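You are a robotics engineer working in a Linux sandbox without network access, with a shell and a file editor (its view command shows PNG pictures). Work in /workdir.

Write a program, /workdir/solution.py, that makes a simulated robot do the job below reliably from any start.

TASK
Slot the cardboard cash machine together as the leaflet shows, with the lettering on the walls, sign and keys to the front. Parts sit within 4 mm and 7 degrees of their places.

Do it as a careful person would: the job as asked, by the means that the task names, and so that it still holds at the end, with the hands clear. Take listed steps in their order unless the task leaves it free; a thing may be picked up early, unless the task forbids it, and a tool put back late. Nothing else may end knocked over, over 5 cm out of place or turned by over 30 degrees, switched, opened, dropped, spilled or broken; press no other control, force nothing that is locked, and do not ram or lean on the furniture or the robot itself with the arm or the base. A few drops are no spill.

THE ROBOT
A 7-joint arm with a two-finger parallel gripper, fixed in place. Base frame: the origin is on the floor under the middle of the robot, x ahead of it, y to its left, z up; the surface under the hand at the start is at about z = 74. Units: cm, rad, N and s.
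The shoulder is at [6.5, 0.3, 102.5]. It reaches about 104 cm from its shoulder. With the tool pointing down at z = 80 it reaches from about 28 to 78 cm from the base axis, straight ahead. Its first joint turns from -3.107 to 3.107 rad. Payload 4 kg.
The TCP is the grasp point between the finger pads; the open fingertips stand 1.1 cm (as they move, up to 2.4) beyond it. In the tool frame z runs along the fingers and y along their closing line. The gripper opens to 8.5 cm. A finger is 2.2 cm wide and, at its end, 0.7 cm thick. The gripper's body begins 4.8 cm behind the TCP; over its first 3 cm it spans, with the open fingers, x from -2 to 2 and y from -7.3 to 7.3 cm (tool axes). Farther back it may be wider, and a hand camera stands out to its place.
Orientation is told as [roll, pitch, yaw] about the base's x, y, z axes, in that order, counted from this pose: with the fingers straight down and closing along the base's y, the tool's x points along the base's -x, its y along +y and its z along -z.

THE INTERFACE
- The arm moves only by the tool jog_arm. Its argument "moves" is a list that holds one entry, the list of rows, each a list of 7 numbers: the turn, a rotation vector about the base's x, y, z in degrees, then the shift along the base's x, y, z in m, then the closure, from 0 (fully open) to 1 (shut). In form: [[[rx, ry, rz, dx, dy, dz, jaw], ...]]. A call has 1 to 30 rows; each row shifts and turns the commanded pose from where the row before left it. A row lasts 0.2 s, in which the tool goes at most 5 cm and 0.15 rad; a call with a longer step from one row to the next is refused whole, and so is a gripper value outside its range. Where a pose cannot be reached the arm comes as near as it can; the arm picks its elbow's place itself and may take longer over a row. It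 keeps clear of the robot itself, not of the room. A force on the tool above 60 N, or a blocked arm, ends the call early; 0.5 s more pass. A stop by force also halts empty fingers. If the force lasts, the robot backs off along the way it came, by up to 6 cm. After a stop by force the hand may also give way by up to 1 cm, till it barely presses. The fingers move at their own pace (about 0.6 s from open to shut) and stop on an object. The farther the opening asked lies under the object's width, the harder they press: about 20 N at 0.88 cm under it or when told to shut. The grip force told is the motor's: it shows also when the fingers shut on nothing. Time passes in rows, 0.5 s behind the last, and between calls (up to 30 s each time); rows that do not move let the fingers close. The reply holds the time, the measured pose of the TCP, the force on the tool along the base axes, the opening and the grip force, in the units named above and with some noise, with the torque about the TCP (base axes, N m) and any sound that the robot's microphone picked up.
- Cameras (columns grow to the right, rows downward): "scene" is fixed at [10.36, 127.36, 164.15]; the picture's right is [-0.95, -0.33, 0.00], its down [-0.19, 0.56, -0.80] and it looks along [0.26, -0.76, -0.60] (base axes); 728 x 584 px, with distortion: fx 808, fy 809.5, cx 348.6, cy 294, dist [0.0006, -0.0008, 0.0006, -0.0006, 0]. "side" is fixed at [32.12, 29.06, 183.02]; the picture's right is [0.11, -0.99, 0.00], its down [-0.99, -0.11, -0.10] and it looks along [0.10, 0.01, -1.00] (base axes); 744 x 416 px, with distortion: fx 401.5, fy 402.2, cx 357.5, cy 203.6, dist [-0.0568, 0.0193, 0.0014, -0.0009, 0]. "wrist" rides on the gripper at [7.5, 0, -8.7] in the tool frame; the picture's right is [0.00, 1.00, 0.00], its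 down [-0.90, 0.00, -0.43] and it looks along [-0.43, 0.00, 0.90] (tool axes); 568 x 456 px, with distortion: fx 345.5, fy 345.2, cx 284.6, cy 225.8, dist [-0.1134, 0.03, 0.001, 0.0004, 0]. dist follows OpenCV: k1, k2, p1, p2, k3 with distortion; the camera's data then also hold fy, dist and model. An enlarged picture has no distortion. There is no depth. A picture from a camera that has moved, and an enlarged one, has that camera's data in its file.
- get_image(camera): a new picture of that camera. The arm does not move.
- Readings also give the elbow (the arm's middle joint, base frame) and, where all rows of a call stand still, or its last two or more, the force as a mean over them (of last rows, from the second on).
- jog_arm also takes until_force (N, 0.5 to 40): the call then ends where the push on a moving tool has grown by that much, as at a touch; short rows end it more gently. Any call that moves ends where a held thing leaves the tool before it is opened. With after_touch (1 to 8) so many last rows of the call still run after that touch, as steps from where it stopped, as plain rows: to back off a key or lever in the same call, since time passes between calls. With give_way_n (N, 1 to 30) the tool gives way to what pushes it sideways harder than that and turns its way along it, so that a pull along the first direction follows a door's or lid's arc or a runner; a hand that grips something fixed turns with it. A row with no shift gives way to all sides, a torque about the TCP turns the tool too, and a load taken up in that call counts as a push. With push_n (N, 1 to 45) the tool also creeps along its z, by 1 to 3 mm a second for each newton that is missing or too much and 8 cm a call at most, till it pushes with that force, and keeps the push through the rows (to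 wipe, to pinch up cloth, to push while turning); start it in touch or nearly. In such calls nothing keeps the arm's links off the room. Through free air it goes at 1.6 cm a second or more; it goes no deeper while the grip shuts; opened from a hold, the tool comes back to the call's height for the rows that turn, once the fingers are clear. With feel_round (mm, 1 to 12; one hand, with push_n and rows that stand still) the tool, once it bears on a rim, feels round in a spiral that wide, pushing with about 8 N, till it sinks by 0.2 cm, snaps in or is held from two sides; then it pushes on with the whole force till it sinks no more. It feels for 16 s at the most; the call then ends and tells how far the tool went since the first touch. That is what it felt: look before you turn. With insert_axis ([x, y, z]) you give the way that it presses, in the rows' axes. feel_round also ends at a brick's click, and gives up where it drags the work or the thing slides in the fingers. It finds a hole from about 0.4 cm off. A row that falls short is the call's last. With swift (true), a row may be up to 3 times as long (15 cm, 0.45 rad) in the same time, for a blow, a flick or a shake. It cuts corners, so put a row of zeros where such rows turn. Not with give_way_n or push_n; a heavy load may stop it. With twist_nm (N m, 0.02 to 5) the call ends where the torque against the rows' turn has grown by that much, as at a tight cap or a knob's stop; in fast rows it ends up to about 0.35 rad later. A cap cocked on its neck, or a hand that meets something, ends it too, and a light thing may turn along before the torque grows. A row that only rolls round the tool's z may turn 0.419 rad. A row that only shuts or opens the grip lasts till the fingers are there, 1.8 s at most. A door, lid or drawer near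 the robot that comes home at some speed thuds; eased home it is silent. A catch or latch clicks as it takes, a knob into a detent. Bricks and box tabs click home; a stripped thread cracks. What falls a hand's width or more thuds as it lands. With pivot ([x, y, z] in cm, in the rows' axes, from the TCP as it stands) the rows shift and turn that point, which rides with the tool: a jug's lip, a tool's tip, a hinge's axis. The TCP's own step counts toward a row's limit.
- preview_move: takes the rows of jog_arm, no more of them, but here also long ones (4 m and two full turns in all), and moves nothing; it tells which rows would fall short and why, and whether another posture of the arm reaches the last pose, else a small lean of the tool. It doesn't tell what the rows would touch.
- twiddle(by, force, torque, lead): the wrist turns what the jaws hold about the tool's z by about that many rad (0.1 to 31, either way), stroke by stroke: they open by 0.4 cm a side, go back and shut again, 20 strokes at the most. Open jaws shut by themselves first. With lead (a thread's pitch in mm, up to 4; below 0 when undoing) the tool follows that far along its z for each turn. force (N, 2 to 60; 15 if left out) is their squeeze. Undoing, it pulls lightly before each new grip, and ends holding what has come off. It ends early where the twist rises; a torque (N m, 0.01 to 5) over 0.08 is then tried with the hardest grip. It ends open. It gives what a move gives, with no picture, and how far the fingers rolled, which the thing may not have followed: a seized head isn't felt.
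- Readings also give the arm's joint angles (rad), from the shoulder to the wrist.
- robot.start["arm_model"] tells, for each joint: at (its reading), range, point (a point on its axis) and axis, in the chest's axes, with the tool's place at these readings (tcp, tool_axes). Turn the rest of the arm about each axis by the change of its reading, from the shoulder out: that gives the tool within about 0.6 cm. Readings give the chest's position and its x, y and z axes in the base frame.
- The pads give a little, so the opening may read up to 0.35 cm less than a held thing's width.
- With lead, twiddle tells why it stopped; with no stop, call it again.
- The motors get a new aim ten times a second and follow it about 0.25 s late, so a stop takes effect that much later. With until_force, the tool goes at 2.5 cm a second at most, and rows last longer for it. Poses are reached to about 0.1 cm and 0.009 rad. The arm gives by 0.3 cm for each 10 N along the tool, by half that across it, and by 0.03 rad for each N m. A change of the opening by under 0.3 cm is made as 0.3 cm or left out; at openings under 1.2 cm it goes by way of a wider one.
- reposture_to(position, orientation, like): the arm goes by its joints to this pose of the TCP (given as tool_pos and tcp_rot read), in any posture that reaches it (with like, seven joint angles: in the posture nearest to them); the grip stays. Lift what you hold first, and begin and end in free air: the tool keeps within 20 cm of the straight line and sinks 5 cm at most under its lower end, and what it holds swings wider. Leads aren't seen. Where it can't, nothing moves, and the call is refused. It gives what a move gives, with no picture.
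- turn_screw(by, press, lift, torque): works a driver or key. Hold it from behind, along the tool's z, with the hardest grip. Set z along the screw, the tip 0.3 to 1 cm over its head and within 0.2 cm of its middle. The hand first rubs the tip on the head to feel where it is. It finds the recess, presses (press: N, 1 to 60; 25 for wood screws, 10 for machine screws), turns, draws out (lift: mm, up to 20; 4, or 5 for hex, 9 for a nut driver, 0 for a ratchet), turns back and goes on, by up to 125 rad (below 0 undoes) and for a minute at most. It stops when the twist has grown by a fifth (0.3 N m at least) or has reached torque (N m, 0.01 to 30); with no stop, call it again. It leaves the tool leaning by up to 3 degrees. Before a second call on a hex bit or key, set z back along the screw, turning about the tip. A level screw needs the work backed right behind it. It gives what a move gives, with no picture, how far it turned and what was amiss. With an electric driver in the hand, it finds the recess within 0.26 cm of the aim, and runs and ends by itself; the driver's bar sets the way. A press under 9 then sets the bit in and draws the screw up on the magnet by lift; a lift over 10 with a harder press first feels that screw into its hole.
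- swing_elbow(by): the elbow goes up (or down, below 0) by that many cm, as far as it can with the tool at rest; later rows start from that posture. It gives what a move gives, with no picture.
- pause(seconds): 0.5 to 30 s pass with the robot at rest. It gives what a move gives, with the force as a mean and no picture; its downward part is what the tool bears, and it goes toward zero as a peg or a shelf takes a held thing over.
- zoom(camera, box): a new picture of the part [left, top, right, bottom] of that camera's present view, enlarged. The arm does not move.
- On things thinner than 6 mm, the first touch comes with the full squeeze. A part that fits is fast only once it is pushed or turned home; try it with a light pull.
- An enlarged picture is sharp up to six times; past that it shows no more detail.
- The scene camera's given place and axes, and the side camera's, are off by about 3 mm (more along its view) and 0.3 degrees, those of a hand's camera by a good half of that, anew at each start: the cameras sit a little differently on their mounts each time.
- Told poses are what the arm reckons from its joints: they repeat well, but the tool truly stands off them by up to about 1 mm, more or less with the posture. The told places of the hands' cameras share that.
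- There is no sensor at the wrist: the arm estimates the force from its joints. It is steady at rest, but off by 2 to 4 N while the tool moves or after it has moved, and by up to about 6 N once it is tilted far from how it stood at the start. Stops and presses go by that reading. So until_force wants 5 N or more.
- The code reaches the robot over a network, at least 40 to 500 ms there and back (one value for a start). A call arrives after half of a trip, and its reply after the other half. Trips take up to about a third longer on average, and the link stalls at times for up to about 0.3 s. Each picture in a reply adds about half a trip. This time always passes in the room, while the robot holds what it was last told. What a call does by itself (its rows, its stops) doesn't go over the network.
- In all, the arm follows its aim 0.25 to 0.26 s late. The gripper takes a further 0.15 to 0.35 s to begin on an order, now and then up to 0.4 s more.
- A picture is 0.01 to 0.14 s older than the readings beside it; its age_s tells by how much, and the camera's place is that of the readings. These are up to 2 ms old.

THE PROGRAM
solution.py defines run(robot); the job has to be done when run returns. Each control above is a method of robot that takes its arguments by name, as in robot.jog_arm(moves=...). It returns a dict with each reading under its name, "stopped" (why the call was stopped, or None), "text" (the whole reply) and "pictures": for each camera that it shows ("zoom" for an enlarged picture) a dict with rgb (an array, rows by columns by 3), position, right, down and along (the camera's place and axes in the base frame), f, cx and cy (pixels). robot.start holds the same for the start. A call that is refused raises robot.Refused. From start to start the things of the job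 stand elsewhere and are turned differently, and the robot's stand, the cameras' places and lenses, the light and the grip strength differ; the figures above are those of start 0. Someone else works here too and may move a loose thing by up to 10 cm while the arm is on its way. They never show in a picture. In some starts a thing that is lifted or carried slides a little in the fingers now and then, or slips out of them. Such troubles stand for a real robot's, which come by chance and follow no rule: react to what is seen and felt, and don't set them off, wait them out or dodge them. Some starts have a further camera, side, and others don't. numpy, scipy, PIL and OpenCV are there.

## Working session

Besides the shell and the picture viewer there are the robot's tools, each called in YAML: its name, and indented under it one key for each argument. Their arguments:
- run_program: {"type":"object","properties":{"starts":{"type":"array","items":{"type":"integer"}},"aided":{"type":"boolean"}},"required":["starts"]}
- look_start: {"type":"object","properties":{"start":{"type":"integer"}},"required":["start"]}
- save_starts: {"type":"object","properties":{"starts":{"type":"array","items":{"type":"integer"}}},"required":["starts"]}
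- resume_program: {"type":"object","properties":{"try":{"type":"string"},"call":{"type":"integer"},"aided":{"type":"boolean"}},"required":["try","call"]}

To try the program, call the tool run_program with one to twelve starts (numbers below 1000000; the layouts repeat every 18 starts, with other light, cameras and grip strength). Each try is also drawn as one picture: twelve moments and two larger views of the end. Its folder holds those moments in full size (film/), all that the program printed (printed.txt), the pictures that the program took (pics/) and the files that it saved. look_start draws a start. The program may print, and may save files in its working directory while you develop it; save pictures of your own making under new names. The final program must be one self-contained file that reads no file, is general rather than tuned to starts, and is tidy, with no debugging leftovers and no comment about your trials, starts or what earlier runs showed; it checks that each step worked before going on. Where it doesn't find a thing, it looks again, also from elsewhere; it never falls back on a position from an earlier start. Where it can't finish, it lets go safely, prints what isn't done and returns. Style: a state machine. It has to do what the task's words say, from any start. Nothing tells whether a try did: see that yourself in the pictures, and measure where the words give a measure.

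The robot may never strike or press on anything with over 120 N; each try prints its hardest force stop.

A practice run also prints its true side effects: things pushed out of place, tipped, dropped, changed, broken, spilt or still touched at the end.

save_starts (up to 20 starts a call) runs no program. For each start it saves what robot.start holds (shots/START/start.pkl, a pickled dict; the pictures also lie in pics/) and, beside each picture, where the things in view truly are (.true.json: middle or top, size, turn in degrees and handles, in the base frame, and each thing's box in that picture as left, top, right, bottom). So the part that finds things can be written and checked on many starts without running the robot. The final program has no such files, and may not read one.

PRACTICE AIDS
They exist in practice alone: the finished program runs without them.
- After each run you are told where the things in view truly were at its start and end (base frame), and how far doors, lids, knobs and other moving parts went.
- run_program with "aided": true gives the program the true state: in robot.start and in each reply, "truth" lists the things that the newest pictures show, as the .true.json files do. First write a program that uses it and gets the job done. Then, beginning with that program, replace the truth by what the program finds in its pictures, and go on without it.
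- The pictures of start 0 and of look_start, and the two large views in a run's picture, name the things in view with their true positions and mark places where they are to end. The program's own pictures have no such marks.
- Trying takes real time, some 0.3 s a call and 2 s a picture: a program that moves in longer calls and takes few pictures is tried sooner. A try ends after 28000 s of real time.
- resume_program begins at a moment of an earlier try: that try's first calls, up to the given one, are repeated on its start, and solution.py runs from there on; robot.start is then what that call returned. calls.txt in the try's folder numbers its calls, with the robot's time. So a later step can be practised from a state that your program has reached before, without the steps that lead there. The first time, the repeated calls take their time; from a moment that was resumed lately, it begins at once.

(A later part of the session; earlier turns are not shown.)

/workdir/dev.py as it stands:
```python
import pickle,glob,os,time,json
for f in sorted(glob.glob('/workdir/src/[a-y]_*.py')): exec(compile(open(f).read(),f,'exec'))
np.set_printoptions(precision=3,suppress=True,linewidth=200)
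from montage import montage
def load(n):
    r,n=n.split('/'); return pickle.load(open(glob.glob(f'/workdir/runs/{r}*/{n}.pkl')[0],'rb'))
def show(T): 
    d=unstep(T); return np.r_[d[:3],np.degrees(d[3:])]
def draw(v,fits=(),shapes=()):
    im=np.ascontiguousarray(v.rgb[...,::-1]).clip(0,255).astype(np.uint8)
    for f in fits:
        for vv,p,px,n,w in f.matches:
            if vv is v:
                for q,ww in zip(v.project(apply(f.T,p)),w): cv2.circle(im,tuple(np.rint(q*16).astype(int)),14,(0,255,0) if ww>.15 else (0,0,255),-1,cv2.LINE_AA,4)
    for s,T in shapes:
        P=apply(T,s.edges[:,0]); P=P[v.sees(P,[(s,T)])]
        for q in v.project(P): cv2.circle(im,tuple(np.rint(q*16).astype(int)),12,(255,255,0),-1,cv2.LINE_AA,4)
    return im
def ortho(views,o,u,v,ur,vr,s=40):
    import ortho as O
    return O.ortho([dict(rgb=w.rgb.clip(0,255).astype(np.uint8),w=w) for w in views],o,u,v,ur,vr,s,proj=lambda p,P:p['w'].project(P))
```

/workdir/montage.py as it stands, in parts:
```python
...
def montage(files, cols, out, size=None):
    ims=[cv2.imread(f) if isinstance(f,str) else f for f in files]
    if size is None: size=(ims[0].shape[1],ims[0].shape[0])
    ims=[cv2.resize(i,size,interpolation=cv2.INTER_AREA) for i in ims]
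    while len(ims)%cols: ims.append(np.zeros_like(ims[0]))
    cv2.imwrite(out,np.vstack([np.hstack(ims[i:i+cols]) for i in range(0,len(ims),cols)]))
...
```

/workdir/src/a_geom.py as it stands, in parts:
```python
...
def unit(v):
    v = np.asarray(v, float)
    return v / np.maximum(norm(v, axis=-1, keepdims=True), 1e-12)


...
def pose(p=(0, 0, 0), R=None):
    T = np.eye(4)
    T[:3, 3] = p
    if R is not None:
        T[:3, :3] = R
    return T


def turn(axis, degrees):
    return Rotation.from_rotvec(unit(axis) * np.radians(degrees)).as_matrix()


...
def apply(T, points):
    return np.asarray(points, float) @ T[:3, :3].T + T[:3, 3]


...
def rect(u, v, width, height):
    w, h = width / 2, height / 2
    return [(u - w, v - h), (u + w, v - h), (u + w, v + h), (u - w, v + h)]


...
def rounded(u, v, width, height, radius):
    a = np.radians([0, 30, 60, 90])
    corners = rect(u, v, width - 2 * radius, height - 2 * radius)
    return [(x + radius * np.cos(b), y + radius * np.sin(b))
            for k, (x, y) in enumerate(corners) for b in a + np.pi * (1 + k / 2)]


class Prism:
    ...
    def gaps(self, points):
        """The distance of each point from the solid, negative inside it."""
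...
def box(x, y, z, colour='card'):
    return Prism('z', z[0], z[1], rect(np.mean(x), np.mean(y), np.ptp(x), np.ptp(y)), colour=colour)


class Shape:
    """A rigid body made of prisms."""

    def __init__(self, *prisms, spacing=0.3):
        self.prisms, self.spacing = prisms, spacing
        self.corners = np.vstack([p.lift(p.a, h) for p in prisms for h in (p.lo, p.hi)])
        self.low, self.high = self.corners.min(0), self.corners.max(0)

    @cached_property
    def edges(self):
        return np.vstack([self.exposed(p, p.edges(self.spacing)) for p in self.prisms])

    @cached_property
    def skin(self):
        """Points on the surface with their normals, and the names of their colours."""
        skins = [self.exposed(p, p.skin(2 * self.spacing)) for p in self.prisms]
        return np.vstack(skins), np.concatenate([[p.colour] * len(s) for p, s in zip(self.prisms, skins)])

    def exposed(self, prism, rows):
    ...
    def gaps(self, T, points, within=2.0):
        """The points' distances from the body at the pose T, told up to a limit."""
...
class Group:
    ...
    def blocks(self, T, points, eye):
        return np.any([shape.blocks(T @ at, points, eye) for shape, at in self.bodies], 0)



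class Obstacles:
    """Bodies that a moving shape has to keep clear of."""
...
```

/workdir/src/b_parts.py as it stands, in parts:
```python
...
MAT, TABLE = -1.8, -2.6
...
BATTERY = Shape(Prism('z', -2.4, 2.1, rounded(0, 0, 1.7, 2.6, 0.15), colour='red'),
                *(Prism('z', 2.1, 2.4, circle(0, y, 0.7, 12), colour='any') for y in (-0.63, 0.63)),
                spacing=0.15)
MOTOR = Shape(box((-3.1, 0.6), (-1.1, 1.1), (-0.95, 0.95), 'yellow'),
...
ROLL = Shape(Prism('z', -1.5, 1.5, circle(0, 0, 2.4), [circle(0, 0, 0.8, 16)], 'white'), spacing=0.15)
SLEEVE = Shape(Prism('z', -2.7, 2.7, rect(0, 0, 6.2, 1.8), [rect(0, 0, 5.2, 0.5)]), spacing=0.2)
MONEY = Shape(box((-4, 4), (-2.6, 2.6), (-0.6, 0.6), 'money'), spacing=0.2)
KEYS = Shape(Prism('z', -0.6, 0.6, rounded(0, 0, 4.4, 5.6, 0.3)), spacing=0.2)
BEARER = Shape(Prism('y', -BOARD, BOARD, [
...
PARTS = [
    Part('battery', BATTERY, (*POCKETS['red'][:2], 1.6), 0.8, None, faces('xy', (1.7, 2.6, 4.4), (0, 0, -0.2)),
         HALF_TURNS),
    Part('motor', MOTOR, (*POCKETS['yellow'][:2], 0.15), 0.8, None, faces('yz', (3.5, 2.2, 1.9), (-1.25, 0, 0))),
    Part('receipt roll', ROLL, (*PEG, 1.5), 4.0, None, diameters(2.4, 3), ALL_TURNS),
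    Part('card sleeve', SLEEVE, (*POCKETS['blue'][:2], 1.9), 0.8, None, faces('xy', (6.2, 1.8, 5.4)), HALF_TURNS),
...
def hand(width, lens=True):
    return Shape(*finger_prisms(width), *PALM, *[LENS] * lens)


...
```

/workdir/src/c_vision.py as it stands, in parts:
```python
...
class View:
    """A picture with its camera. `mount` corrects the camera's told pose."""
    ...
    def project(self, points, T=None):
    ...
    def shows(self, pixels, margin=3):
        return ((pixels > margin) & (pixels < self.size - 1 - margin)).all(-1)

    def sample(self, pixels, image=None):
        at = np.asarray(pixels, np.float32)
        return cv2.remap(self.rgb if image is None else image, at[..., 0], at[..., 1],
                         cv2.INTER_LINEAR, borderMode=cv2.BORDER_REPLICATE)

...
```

View /workdir/start0/pics/000_scene.png

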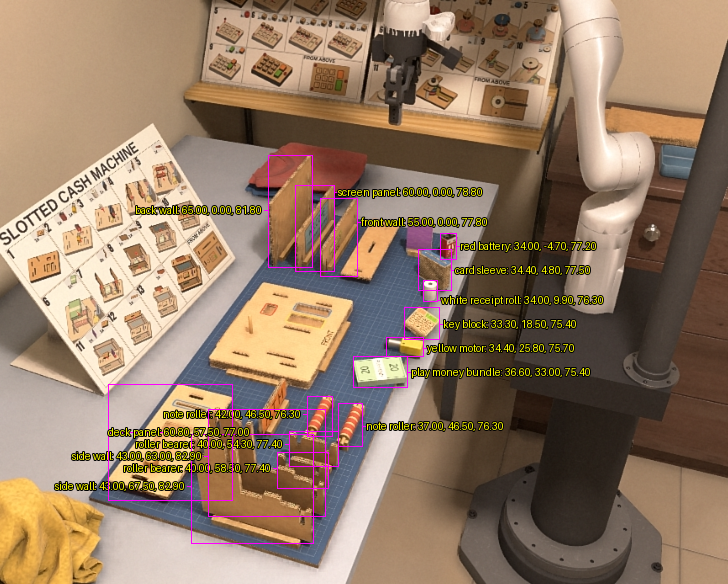

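```bash
cd /workdir && ls runs/011_start0 runs/011_start0/pics && cat runs/011_start0/printed.txt && cat montage.py && python -c "
import json
d=json.load(open('shots/0/pics/000_scene.true.json')) if __import__('os').path.exists('shots/0/pics/000_scene.true.json') else None
print(d)
"; ls shots/0 shots/0/pics
```

```text
runs/011_start0:
calls.txt
film
film.png
log.pkl
pics
printed.txt
solution.py

runs/011_start0/pics:
000_scene.json
000_scene.png
000_side.json
000_side.png
000_wrist.json
000_wrist.png
005_zoom.json
005_zoom.png
009_zoom.json
009_zoom.png
012_zoom.json
012_zoom.png
013_zoom.json
013_zoom.png
014_zoom.json
014_zoom.png
018_wrist.json
018_wrist.png
021_wrist.json
021_wrist.png
024_wrist.json
024_wrist.png
025_zoom.json
025_zoom.png
026_zoom.json
026_zoom.png
027_zoom.json
027_zoom.png
     fit group [0] [-0.026 -1.01   0.181  0.058 -0.062  0.301] 0.94 700 sd [0.06 0.12 0.11]
     fit group [0] [-0.038  0.113  0.107  0.085 -0.121  0.013] 0.95 700 sd [0.06 0.12 0.12]
     fit group [0] [-0.079 -1.006  0.181  0.058 -0.062 -2.698] 0.94 700 sd [0.06 0.12 0.11]
     fit group [0] [-0.038  0.113  0.107  0.084 -0.122  0.012] 0.95 700 sd [0.06 0.12 0.12]
     fit group [0] [-0.131 -0.996  0.183  0.06  -0.065 -5.694] 0.94 700 sd [0.06 0.12 0.11]
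     fit group [0] [-0.039  0.11   0.107  0.082 -0.122  0.008] 0.95 700 sd [0.06 0.12 0.12]
     fit group [0] [ 0.023 -1.006  0.186  0.06  -0.059  3.303] 0.94 700 sd [0.06 0.12 0.11]
     fit group [0] [-0.036  0.111  0.104  0.085 -0.122  0.01 ] 0.95 700 sd [0.06 0.12 0.12]
   1 rep  t 9.5 [50.23, 13.97, 106.53] [0.003, -0.004, -3.131] F [-1.7, -0.6, 1.4] w 8.51 0.0 q [0.3, 0.4, 0.1, 1.3, -0.0, 1.4, -0.3] 9s 
   3 jog 15 t 13.2 [55.97, 28.18, 94.09] [-0.002, 0.002, -1.567] F [-1.5, -0.1, 1.4] w 8.51 0.0 q [0.4, 0.7, -0.3, 1.2, 0.2, 1.3, 0.9] 3s 
     fit BASE [4] [-1.04   0.123  0.382 -0.342  0.146 -0.283] 0.95 500 sd [0.01 0.01 0.02]
   6 jog 25 t 19.0 [55.75, 30.11, 93.94] [-0.002, 0.002, 1.572] F [-0.9, -0.4, 0.4] w 8.51 0.1 q [0.8, 0.8, 0.5, 1.1, -0.3, 1.3, -1.9] 5s 
     fit BASE [7] [-0.814 -0.57   0.43  -0.013 -0.006 -0.233] 0.91 500 sd [0.01 0.01 0.02]
   9 jog 13 t 22.4 [55.01, 29.1, 94.05] [-0.003, -0.002, -3.129] F [-1.3, -0.9, 1.6] w 8.51 0.1 q [0.6, 0.7, 0.1, 1.2, -0.1, 1.3, -0.5] 3s 
     fit BASE [10] [-0.569 -0.116  0.401 -0.24  -0.115 -0.252] 0.95 500 sd [0.01 0.01 0.02]
     fit PADS [11] [ 0.306 -0.205 -0.409  0.034  0.079 -0.192] 0.89 128 sd [0.03 0.02 0.02]
     fit PADS [12] [ 0.35  -0.117 -0.455  0.044 -0.072 -0.   ] 0.73 128 sd [0.03 0.02 0.02]
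   14 jog 6 t 24.7 [36.98, 35.02, 96.04] [0.002, 0.007, 3.138] F [-0.5, -1.1, 1.1] w 8.51 0.0 q [0.9, 0.4, 0.1, 1.6, -0.0, 1.1, -0.8] 2s 
   17 jog 7 t 27.0 [37.01, 13.96, 96.06] [-0.003, -0.005, 3.14] F [-1.0, 0.2, 0.6] w 8.51 0.0 q [0.5, 0.2, 0.1, 2.0, -0.0, 1.0, -0.4] 2s 
   20 jog 6 t 28.9 [36.92, -7.03, 95.98] [0.005, -0.003, -3.142] F [-1.1, -0.5, 0.6] w 8.51 0.0 q [0.1, 0.1, 0.4, 2.0, -0.0, 1.0, 0.3] 2s 
K [55.013 28.874 76.552 -0.016 -0.002 -0.027] mount [ 0.139  0.121  0.559  0.018 -0.035  0.071] 51.25218081474304
import sys, cv2, numpy as np
def montage(files, cols, out, size=None):
    ims=[cv2.imread(f) if isinstance(f,str) else f for f in files]
    if size is None: size=(ims[0].shape[1],ims[0].shape[0])
    ims=[cv2.resize(i,size,interpolation=cv2.INTER_AREA) for i in ims]
    while len(ims)%cols: ims.append(np.zeros_like(ims[0]))
    cv2.imwrite(out,np.vstack([np.hstack(ims[i:i+cols]) for i in range(0,len(ims),cols)]))
if __name__=='__main__':
    montage(sys.argv[3:],int(sys.argv[2]),sys.argv[1])
{'time_s': 0.0, 'things': [{'name': 'yellow motor', 'centre': [34.4, 25.8, 75.7], 'size': [6.2, 2.2, 1.9], 'yaw': 2.0, 'tilt': 0, 'foot_top_z': [74.8, 76.7], 'box': [386, 337, 423, 356]}, {'name': 'red battery', 'centre': [34.0, -4.7, 77.2], 'size': [2.6, 1.7, 4.8], 'yaw': -123.0, 'tilt': 0, 'foot_top_z': [74.8, 79.5], 'box': [440, 233, 456, 259]}, {'name': 'card sleeve', 'centre': [34.4, 4.8, 77.5], 'size': [1.8, 6.2, 5.4], 'yaw': 61.0, 'tilt': 0, 'foot_top_z': [74.8, 80.2], 'box': [418, 249, 451, 290]}, {'name': 'white receipt roll', 'centre': [34.0, 9.9, 76.3], 'size': [2.4, 2.4, 3.0], 'yaw': -178.0, 'tilt': 0, 'foot_top_z': [74.8, 77.8], 'box': [423, 280, 437, 301]}, {'name': 'roller bearer', 'centre': [40.0, 58.5, 77.4], 'size': [7.2, 5.2, 0.6], 'yaw': 0.0,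 'tilt': 90, 'foot_top_z': [74.8, 79.9], 'box': [277, 452, 328, 488]}, {'name': 'roller bearer', 'centre': [40.0, 54.3, 77.4], 'size': [7.2, 5.2, 0.6], 'yaw': 0.0, 'tilt': 90, 'foot_top_z': [74.8, 79.9], 'box': [289, 431, 338, 466]}, {'name': 'note roller', 'centre': [37.0, 46.5, 76.3], 'size': [1.8, 1.8, 8.8], 'yaw': 0.0, 'tilt': 90, 'foot_top_z': [75.4, 77.2], 'box': [338, 403, 362, 446]}, {'name': 'note roller', 'centre': [42.0, 46.5, 76.3], 'size': [1.8, 1.8, 8.8], 'yaw': 0.0, 'tilt': 90, 'foot_top_z': [75.4, 77.2], 'box': [307, 396, 332, 436]}, {'name': 'play money bundle', 'centre': [36.6, 33.0, 75.4], 'size': [5.2, 8.0, 1.2], 'yaw': 117.0, 'tilt': 0, 'foot_top_z': [74.8, 76.0], 'box': [353, 356, 407, 387]}, {'name': 'side wall', 'centre': [43.0, 67.5, 82.9], 'size': [15.6, 16.2, 0.6], 'yaw': 0.0, 'tilt': 90, 'foot_top_z': [74.8, 90.9], 'box': [191, 434, 313, 543]}, {'name': 'side wall', 'centre': [43.0, 63.0, 82.9], 'size': [15.6, 16.2, 0.6], 'yaw': 0.0, 'tilt': 90, 'foot_top_z': [74.8, 90.9], 'box': [208, 409, 325, 516]}, {'name': 'front wall', 'centre': [55.0, 0.0, 77.8], 'size': [20.4, 6.0, 0.6], 'yaw': -90.0, 'tilt': 90, 'foot_top_z': [74.8, 80.8], 'box': [320, 198, 357, 276]}, {'name': 'back wall', 'centre': [65.0, 0.0, 81.8], 'size': [20.4, 14.0, 0.6], 'yaw': -90.0, 'tilt': 90, 'foot_top_z': [74.8, 88.8], 'box': [268, 155, 312, 267]}, {'name': 'screen panel', 'centre': [60.0, 0.0, 78.8], 'size': [20.4, 8.0, 0.6], 'yaw': -90.0, 'tilt': 90, 'foot_top_z': [74.8, 82.8], 'box': [295, 185, 334, 271]}, {'name': 'deck panel', 'centre': [60.8, 57.5, 77.0], 'size': [20.4, 9.3, 2.1], 'yaw': -90.0, 'tilt': 0, 'foot_top_z': [76.0, 78.1], 'box': [108, 384, 232, 500]}, {'name': 'key block', 'centre': [33.3, 18.5, 75.4], 'size': [5.6, 4.4, 1.2], 'yaw': -102.0, 'tilt': 18, 'foot_top_z':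 [73.9, 76.8], 'box': [404, 307, 439, 339]}]}
shots/0:
pics
start.pkl

shots/0/pics:
000_scene.json
000_scene.png
000_scene.true.json
000_side.json
000_side.png
000_side.true.json
000_wrist.json
000_wrist.png
000_wrist.true.json
```

```bash
cd /workdir && cat > t9.py <<'E'
from dev import *
rows=[]
for s in (0,1,7,10):
    f=sorted(glob.glob(f'runs/011_start{s}/pics/*_wrist.png'))[1:]
    z=sorted(glob.glob(f'runs/011_start{s}/pics/*_zoom.png'))[-2:]
    rows+=f
montage(rows,3,'v/a.png',(568,456))
rows=[]
for s in (0,1,7,10):
    rows+=sorted(glob.glob(f'runs/011_start{s}/pics/*_zoom.png'))[-3:]
montage(rows,3,'v/b.png',(568,456))
E
python t9.py
```

```text
(no output)
```

View /workdir/v/a.png

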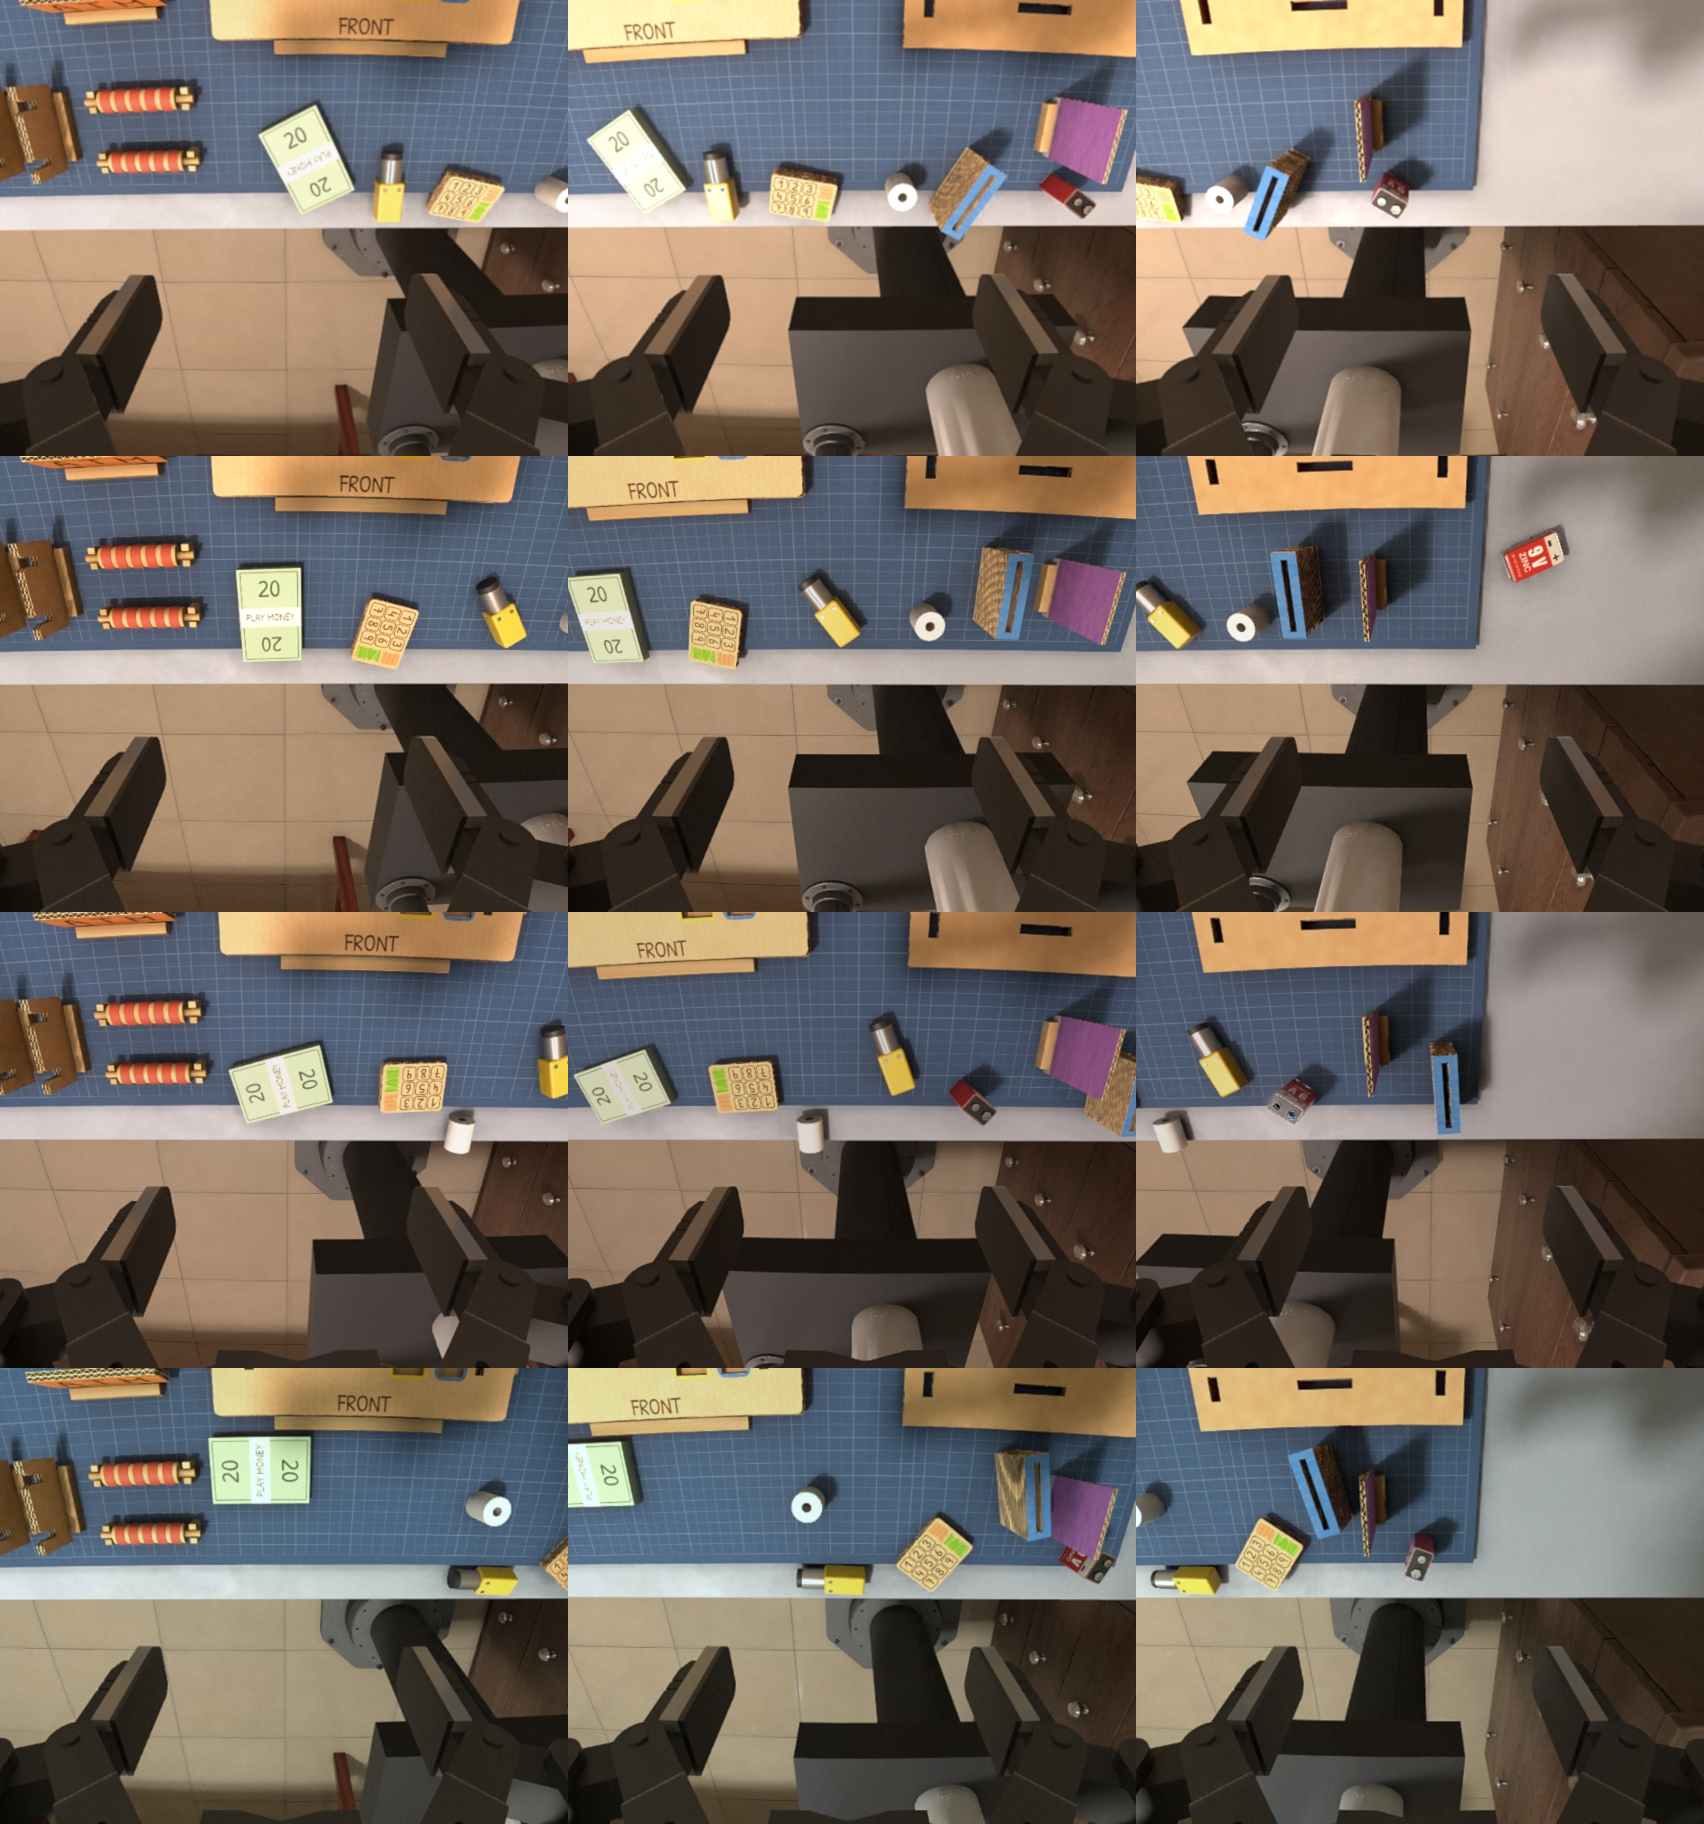

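View /workdir/v/b.png

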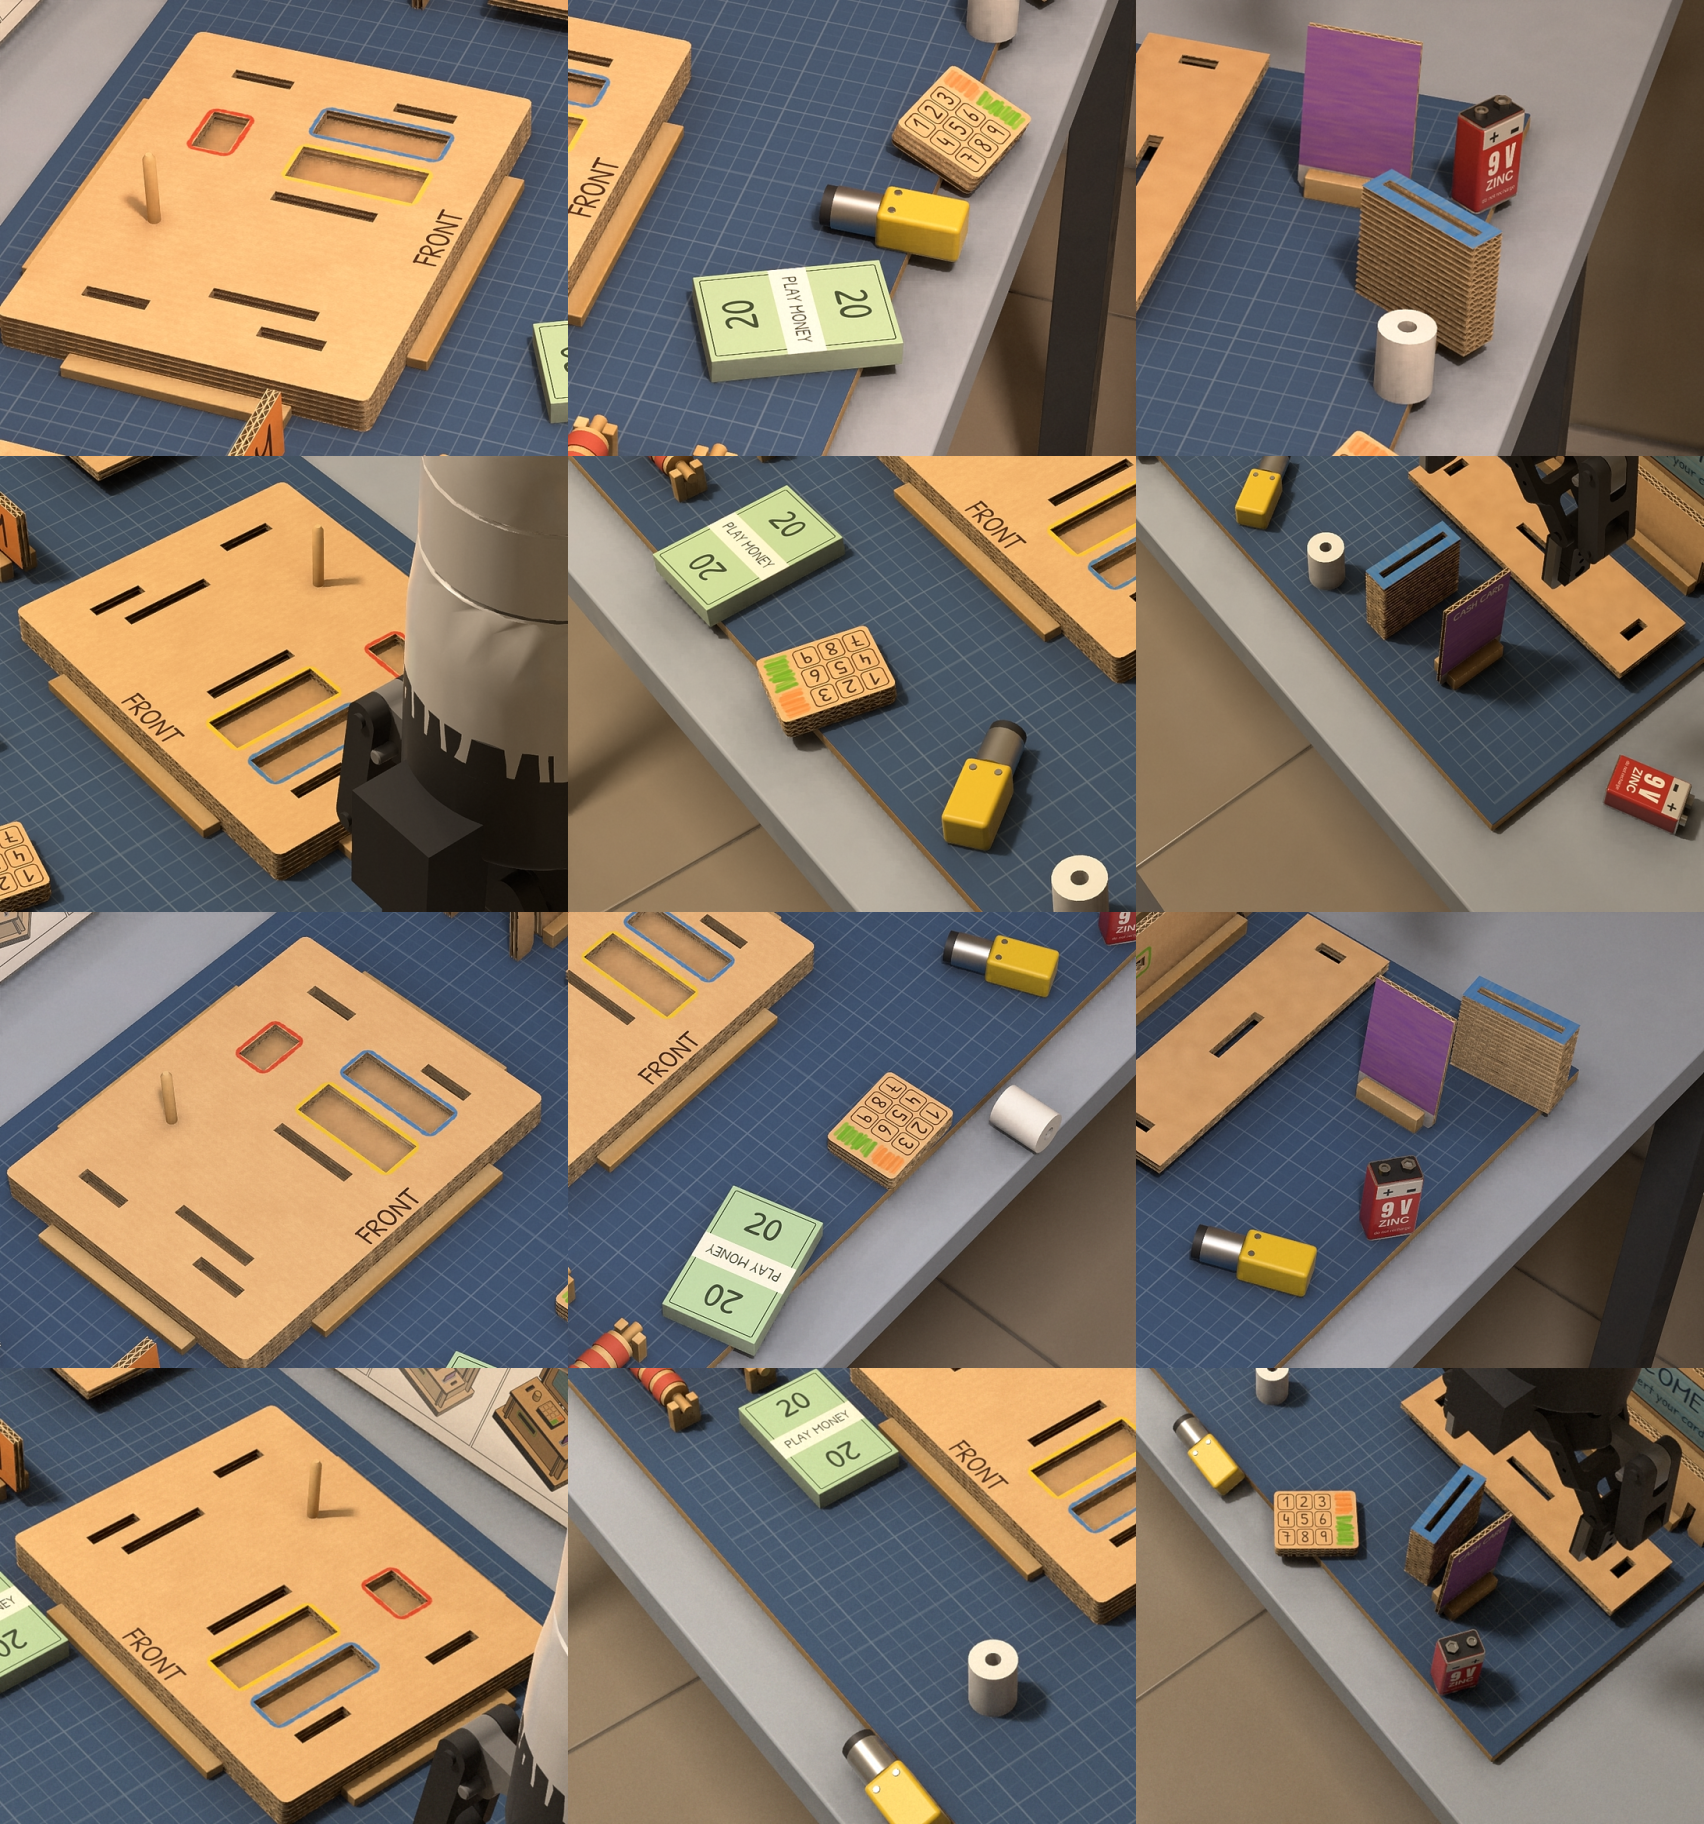

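```bash
cd /workdir && python - <<'E'
import re
s=open('src/a_geom.py').read()
s=s.replace('''    """A rigid body made of prisms."""

    def __init__(self, *prisms, spacing=0.3):
        self.prisms, self.spacing = prisms, spacing
''','''    """A rigid body made of prisms. Each prism in `paint` colours the surface within it."""

    def __init__(self, *prisms, spacing=0.3, paint=()):
        self.prisms, self.spacing, self.paint = prisms, spacing, paint
''')
s=s.replace('''        return np.vstack(skins), np.concatenate([[p.colour] * len(s) for p, s in zip(self.prisms, skins)])
''','''        rows = np.vstack(skins)
        colours = np.array([p.colour for p, s in zip(self.prisms, skins) for _ in s], object)
        for patch in self.paint:
            colours[patch.gaps(rows[:, 0]) < 0] = patch.colour
        return rows, colours
''')
s=s.replace("for shape, at in self.bodies], 0)\n\n\n\n","for shape, at in self.bodies], 0)\n\n\n")
open('src/a_geom.py','w').write(s)
s=open('src/b_parts.py').read()
s=s.replace('''for y in (-0.63, 0.63)),
                spacing=0.15)''','''for y in (-0.63, 0.63)),
                spacing=0.15, paint=[box((-1, 1), (-2, 2), (1, 3), 'any')])''')
s=s.replace('''[rect(0, 0, 5.2, 0.5)]), spacing=0.2)''','''[rect(0, 0, 5.2, 0.5)]), spacing=0.2,
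               paint=[box((-4, 4), (-1, 1), (2.65, 3), 'blue')])''')
s=s.replace('''(-0.6, 0.6), 'money'), spacing=0.2)''','''(-0.6, 0.6), 'mint'), spacing=0.2,
              paint=[box((-0.8, 0.8), (-3, 3), (-1, 1), 'any')])''')
s=s.replace('''rounded(0, 0, 4.4, 5.6, 0.3)), spacing=0.2)''','''rounded(0, 0, 4.4, 5.6, 0.3)), spacing=0.2,
             paint=[box((-1.9, 0.3), (-2.5, -1.5), (0.55, 1), 'green')])''')
open('src/b_parts.py','w').write(s)
E
cat >> dev.py <<'E'
def picture(path):
    d=json.load(open(path[:-4]+'.json')); d['rgb']=cv2.imread(path)[...,::-1]; return d
def runviews(d):
    L=pickle.load(open(d+'/log.pkl','rb')); out=[]
    files=sorted(f for f in glob.glob(d+'/pics/*.png') if not os.path.basename(f).startswith('000'))
    for f,m in zip(files,L['views']):
        v=View(picture(f)); v.T=m['T']; v.name=m['name']; v.call=m['call']; v.file=f; v.tool=m['tool']; v.label=m['label']
        v.hand=[(hand(round(m['width'],1),m['name']!='wrist'),m['tool'])]; out.append(v)
    return L,out
NAMES={'battery':'red battery','motor':'yellow motor','receipt roll':'white receipt roll','card sleeve':'card sleeve','money':'play money bundle','key block':'key block'}
def truth(s):
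    t={}
    for f in glob.glob(f'/workdir/shots/{s%18}/pics/*.true.json'):
        for x in json.load(open(f))['things']: t[x['name']]=x
    return t
PART={p.name:p for p in PARTS}
E
cat > t9.py <<'E'
from dev import *
import collections
D=collections.defaultdict(list)
for s in (0,1,3,7,8,10,11,12,13,14,16,17):
    L,vs=runviews(f'runs/011_start{s}'); K=L['kit']; t=truth(s)
    for v in vs[5:8]+vs[9:]:
        g=np.array([(x,y,MAT) for x in np.arange(-21,12,1.) for y in np.arange(-40,40,1.)]); P=apply(K,g); px=v.project(P); px=px[v.shows(px)]
        c=v.sample(px[None])[0]; b=c[c[:,2]>c[:,0]*1.2]; ref=np.median(b,0)
        D['mat'].append((v.name,s,ref,ref))
        g=np.array([(-23,y,TABLE) for y in np.arange(-40,40,1.)]); px=v.project(apply(K,g)); px=px[v.shows(px)]
        if len(px)>5: D['table'].append((v.name,s,np.median(v.sample(px[None])[0],0),ref))
        for n,tn in NAMES.items():
            if tn not in t or t[tn]['tilt']>2: continue
            T=pose(t[tn]['centre'],turn(Z,t[tn]['yaw']+(0 if n=='motor' else 90))); sh=PART[n].shape
            rows,col=sh.skin; P=apply(T,rows[:,0]); N=rows[:,1]@T[:3,:3].T
            ok=((unit(v.eye-P)*N).sum(1)>0.3)&v.shows(v.project(P))
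            for cn in set(col):
              for nm,m in (('top',N[:,2]>.7),('side',N[:,2]<.7)):
                m=m&ok&(col==cn)
                if m.sum()>6 and cn!='any': D[f'{n}/{cn}/{nm}'].append((v.name,s,np.median(v.sample(v.project(P[m])[None])[0],0),ref))
for k,r in sorted(D.items()):
    c=np.array([x[2] for x in r])+8; ref=np.array([x[3] for x in r])+8
    f=lambda c:np.c_[np.log(c[:,0]/c[:,1]),np.log(c[:,2]/c[:,1]),np.log(c.max(1))]
    print(f'{k:28s}',len(r),'raw',np.percentile(f(c),(10,50,90),axis=0).T.round(2).tolist(),' rel',np.percentile(f(c)-f(ref),(10,50,90),axis=0).T.round(2).tolist())
E
python t9.py
```

```text
battery/red/side             32 raw [[0.44, 0.71, 1.06], [-0.13, -0.07, 0.11], [4.43, 4.7, 4.96]]  rel [[0.59, 0.84, 1.19], [-0.31, -0.22, -0.08], [-0.45, -0.14, 0.29]]
card sleeve/blue/top         32 raw [[-0.38, -0.3, -0.05], [0.03, 0.21, 0.24], [4.86, 5.15, 5.34]]  rel [[-0.21, -0.18, 0.14], [-0.17, 0.05, 0.07], [0.17, 0.36, 0.46]]
card sleeve/card/side        32 raw [[0.09, 0.22, 0.4], [-0.37, -0.26, 0.27], [4.06, 4.87, 5.17]]  rel [[0.19, 0.36, 0.57], [-0.53, -0.43, 0.08], [-0.61, 0.08, 0.26]]
key block/card/side          20 raw [[0.04, 0.2, 0.36], [-0.44, -0.36, -0.07], [4.03, 4.58, 5.22]]  rel [[0.17, 0.38, 0.47], [-0.62, -0.52, -0.22], [-0.74, -0.21, 0.41]]
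key block/card/top           37 raw [[0.13, 0.18, 0.27], [-0.49, -0.4, -0.36], [5.36, 5.46, 5.53]]  rel [[0.28, 0.33, 0.43], [-0.65, -0.57, -0.53], [0.55, 0.62, 0.72]]
key block/green/top          35 raw [[-0.22, -0.13, -0.01], [-1.11, -1.05, -0.63], [5.2, 5.37, 5.46]]  rel [[-0.05, -0.01, 0.14], [-1.28, -1.21, -0.8], [0.46, 0.51, 0.57]]
mat                          60 raw [[-0.2, -0.14, -0.11], [0.13, 0.17, 0.2], [4.64, 4.81, 4.95]]  rel [[0.0, 0.0, 0.0], [0.0, 0.0, 0.0], [0.0, 0.0, 0.0]]
money/mint/side              22 raw [[-0.07, -0.01, 0.07], [-0.3, -0.21, -0.1], [4.14, 4.46, 5.26]]  rel [[0.08, 0.13, 0.18], [-0.45, -0.38, -0.27], [-0.68, -0.49, 0.46]]
money/mint/top               33 raw [[-0.1, -0.03, 0.0], [-0.31, -0.25, -0.17], [5.38, 5.49, 5.57]]  rel [[0.09, 0.11, 0.12], [-0.49, -0.41, -0.33], [0.59, 0.66, 0.74]]
motor/metal/side             32 raw [[-0.05, 0.07, 0.25], [-0.76, -0.0, 0.14], [3.89, 4.47, 5.39]]  rel [[0.06, 0.2, 0.39], [-0.95, -0.16, -0.05], [-0.89, -0.39, 0.66]]
motor/metal/top              32 raw [[0.07, 0.14, 0.2], [-0.27, -0.12, -0.04], [4.69, 4.95, 5.1]]  rel [[0.23, 0.28, 0.32], [-0.4, -0.3, -0.17], [-0.04, 0.12, 0.36]]
motor/yellow/side            25 raw [[0.16, 0.24, 0.3], [-1.3, -0.74, -0.01], [4.5, 4.95, 5.13]]  rel [[0.3, 0.4, 0.43], [-1.49, -0.93, -0.15], [-0.37, 0.09, 0.49]]
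motor/yellow/top             32 raw [[0.05, 0.16, 0.24], [-1.33, -0.9, -0.5], [5.33, 5.52, 5.57]]  rel [[0.18, 0.29, 0.4], [-1.51, -1.06, -0.67], [0.57, 0.68, 0.82]]
receipt roll/white/side      32 raw [[0.07, 0.1, 0.16], [-0.16, -0.11, -0.05], [4.6, 5.02, 5.19]]  rel [[0.21, 0.25, 0.28], [-0.33, -0.28, -0.22], [-0.22, 0.18, 0.49]]
receipt roll/white/top       30 raw [[-0.0, 0.01, 0.09], [-0.13, -0.05, -0.01], [5.2, 5.53, 5.57]]  rel [[0.11, 0.15, 0.24], [-0.31, -0.21, -0.17], [0.49, 0.66, 0.81]]
table                        60 raw [[0.0, 0.05, 0.08], [-0.09, -0.05, -0.01], [5.13, 5.32, 5.47]]  rel [[0.18, 0.19, 0.22], [-0.24, -0.21, -0.19], [0.41, 0.49, 0.59]]
```

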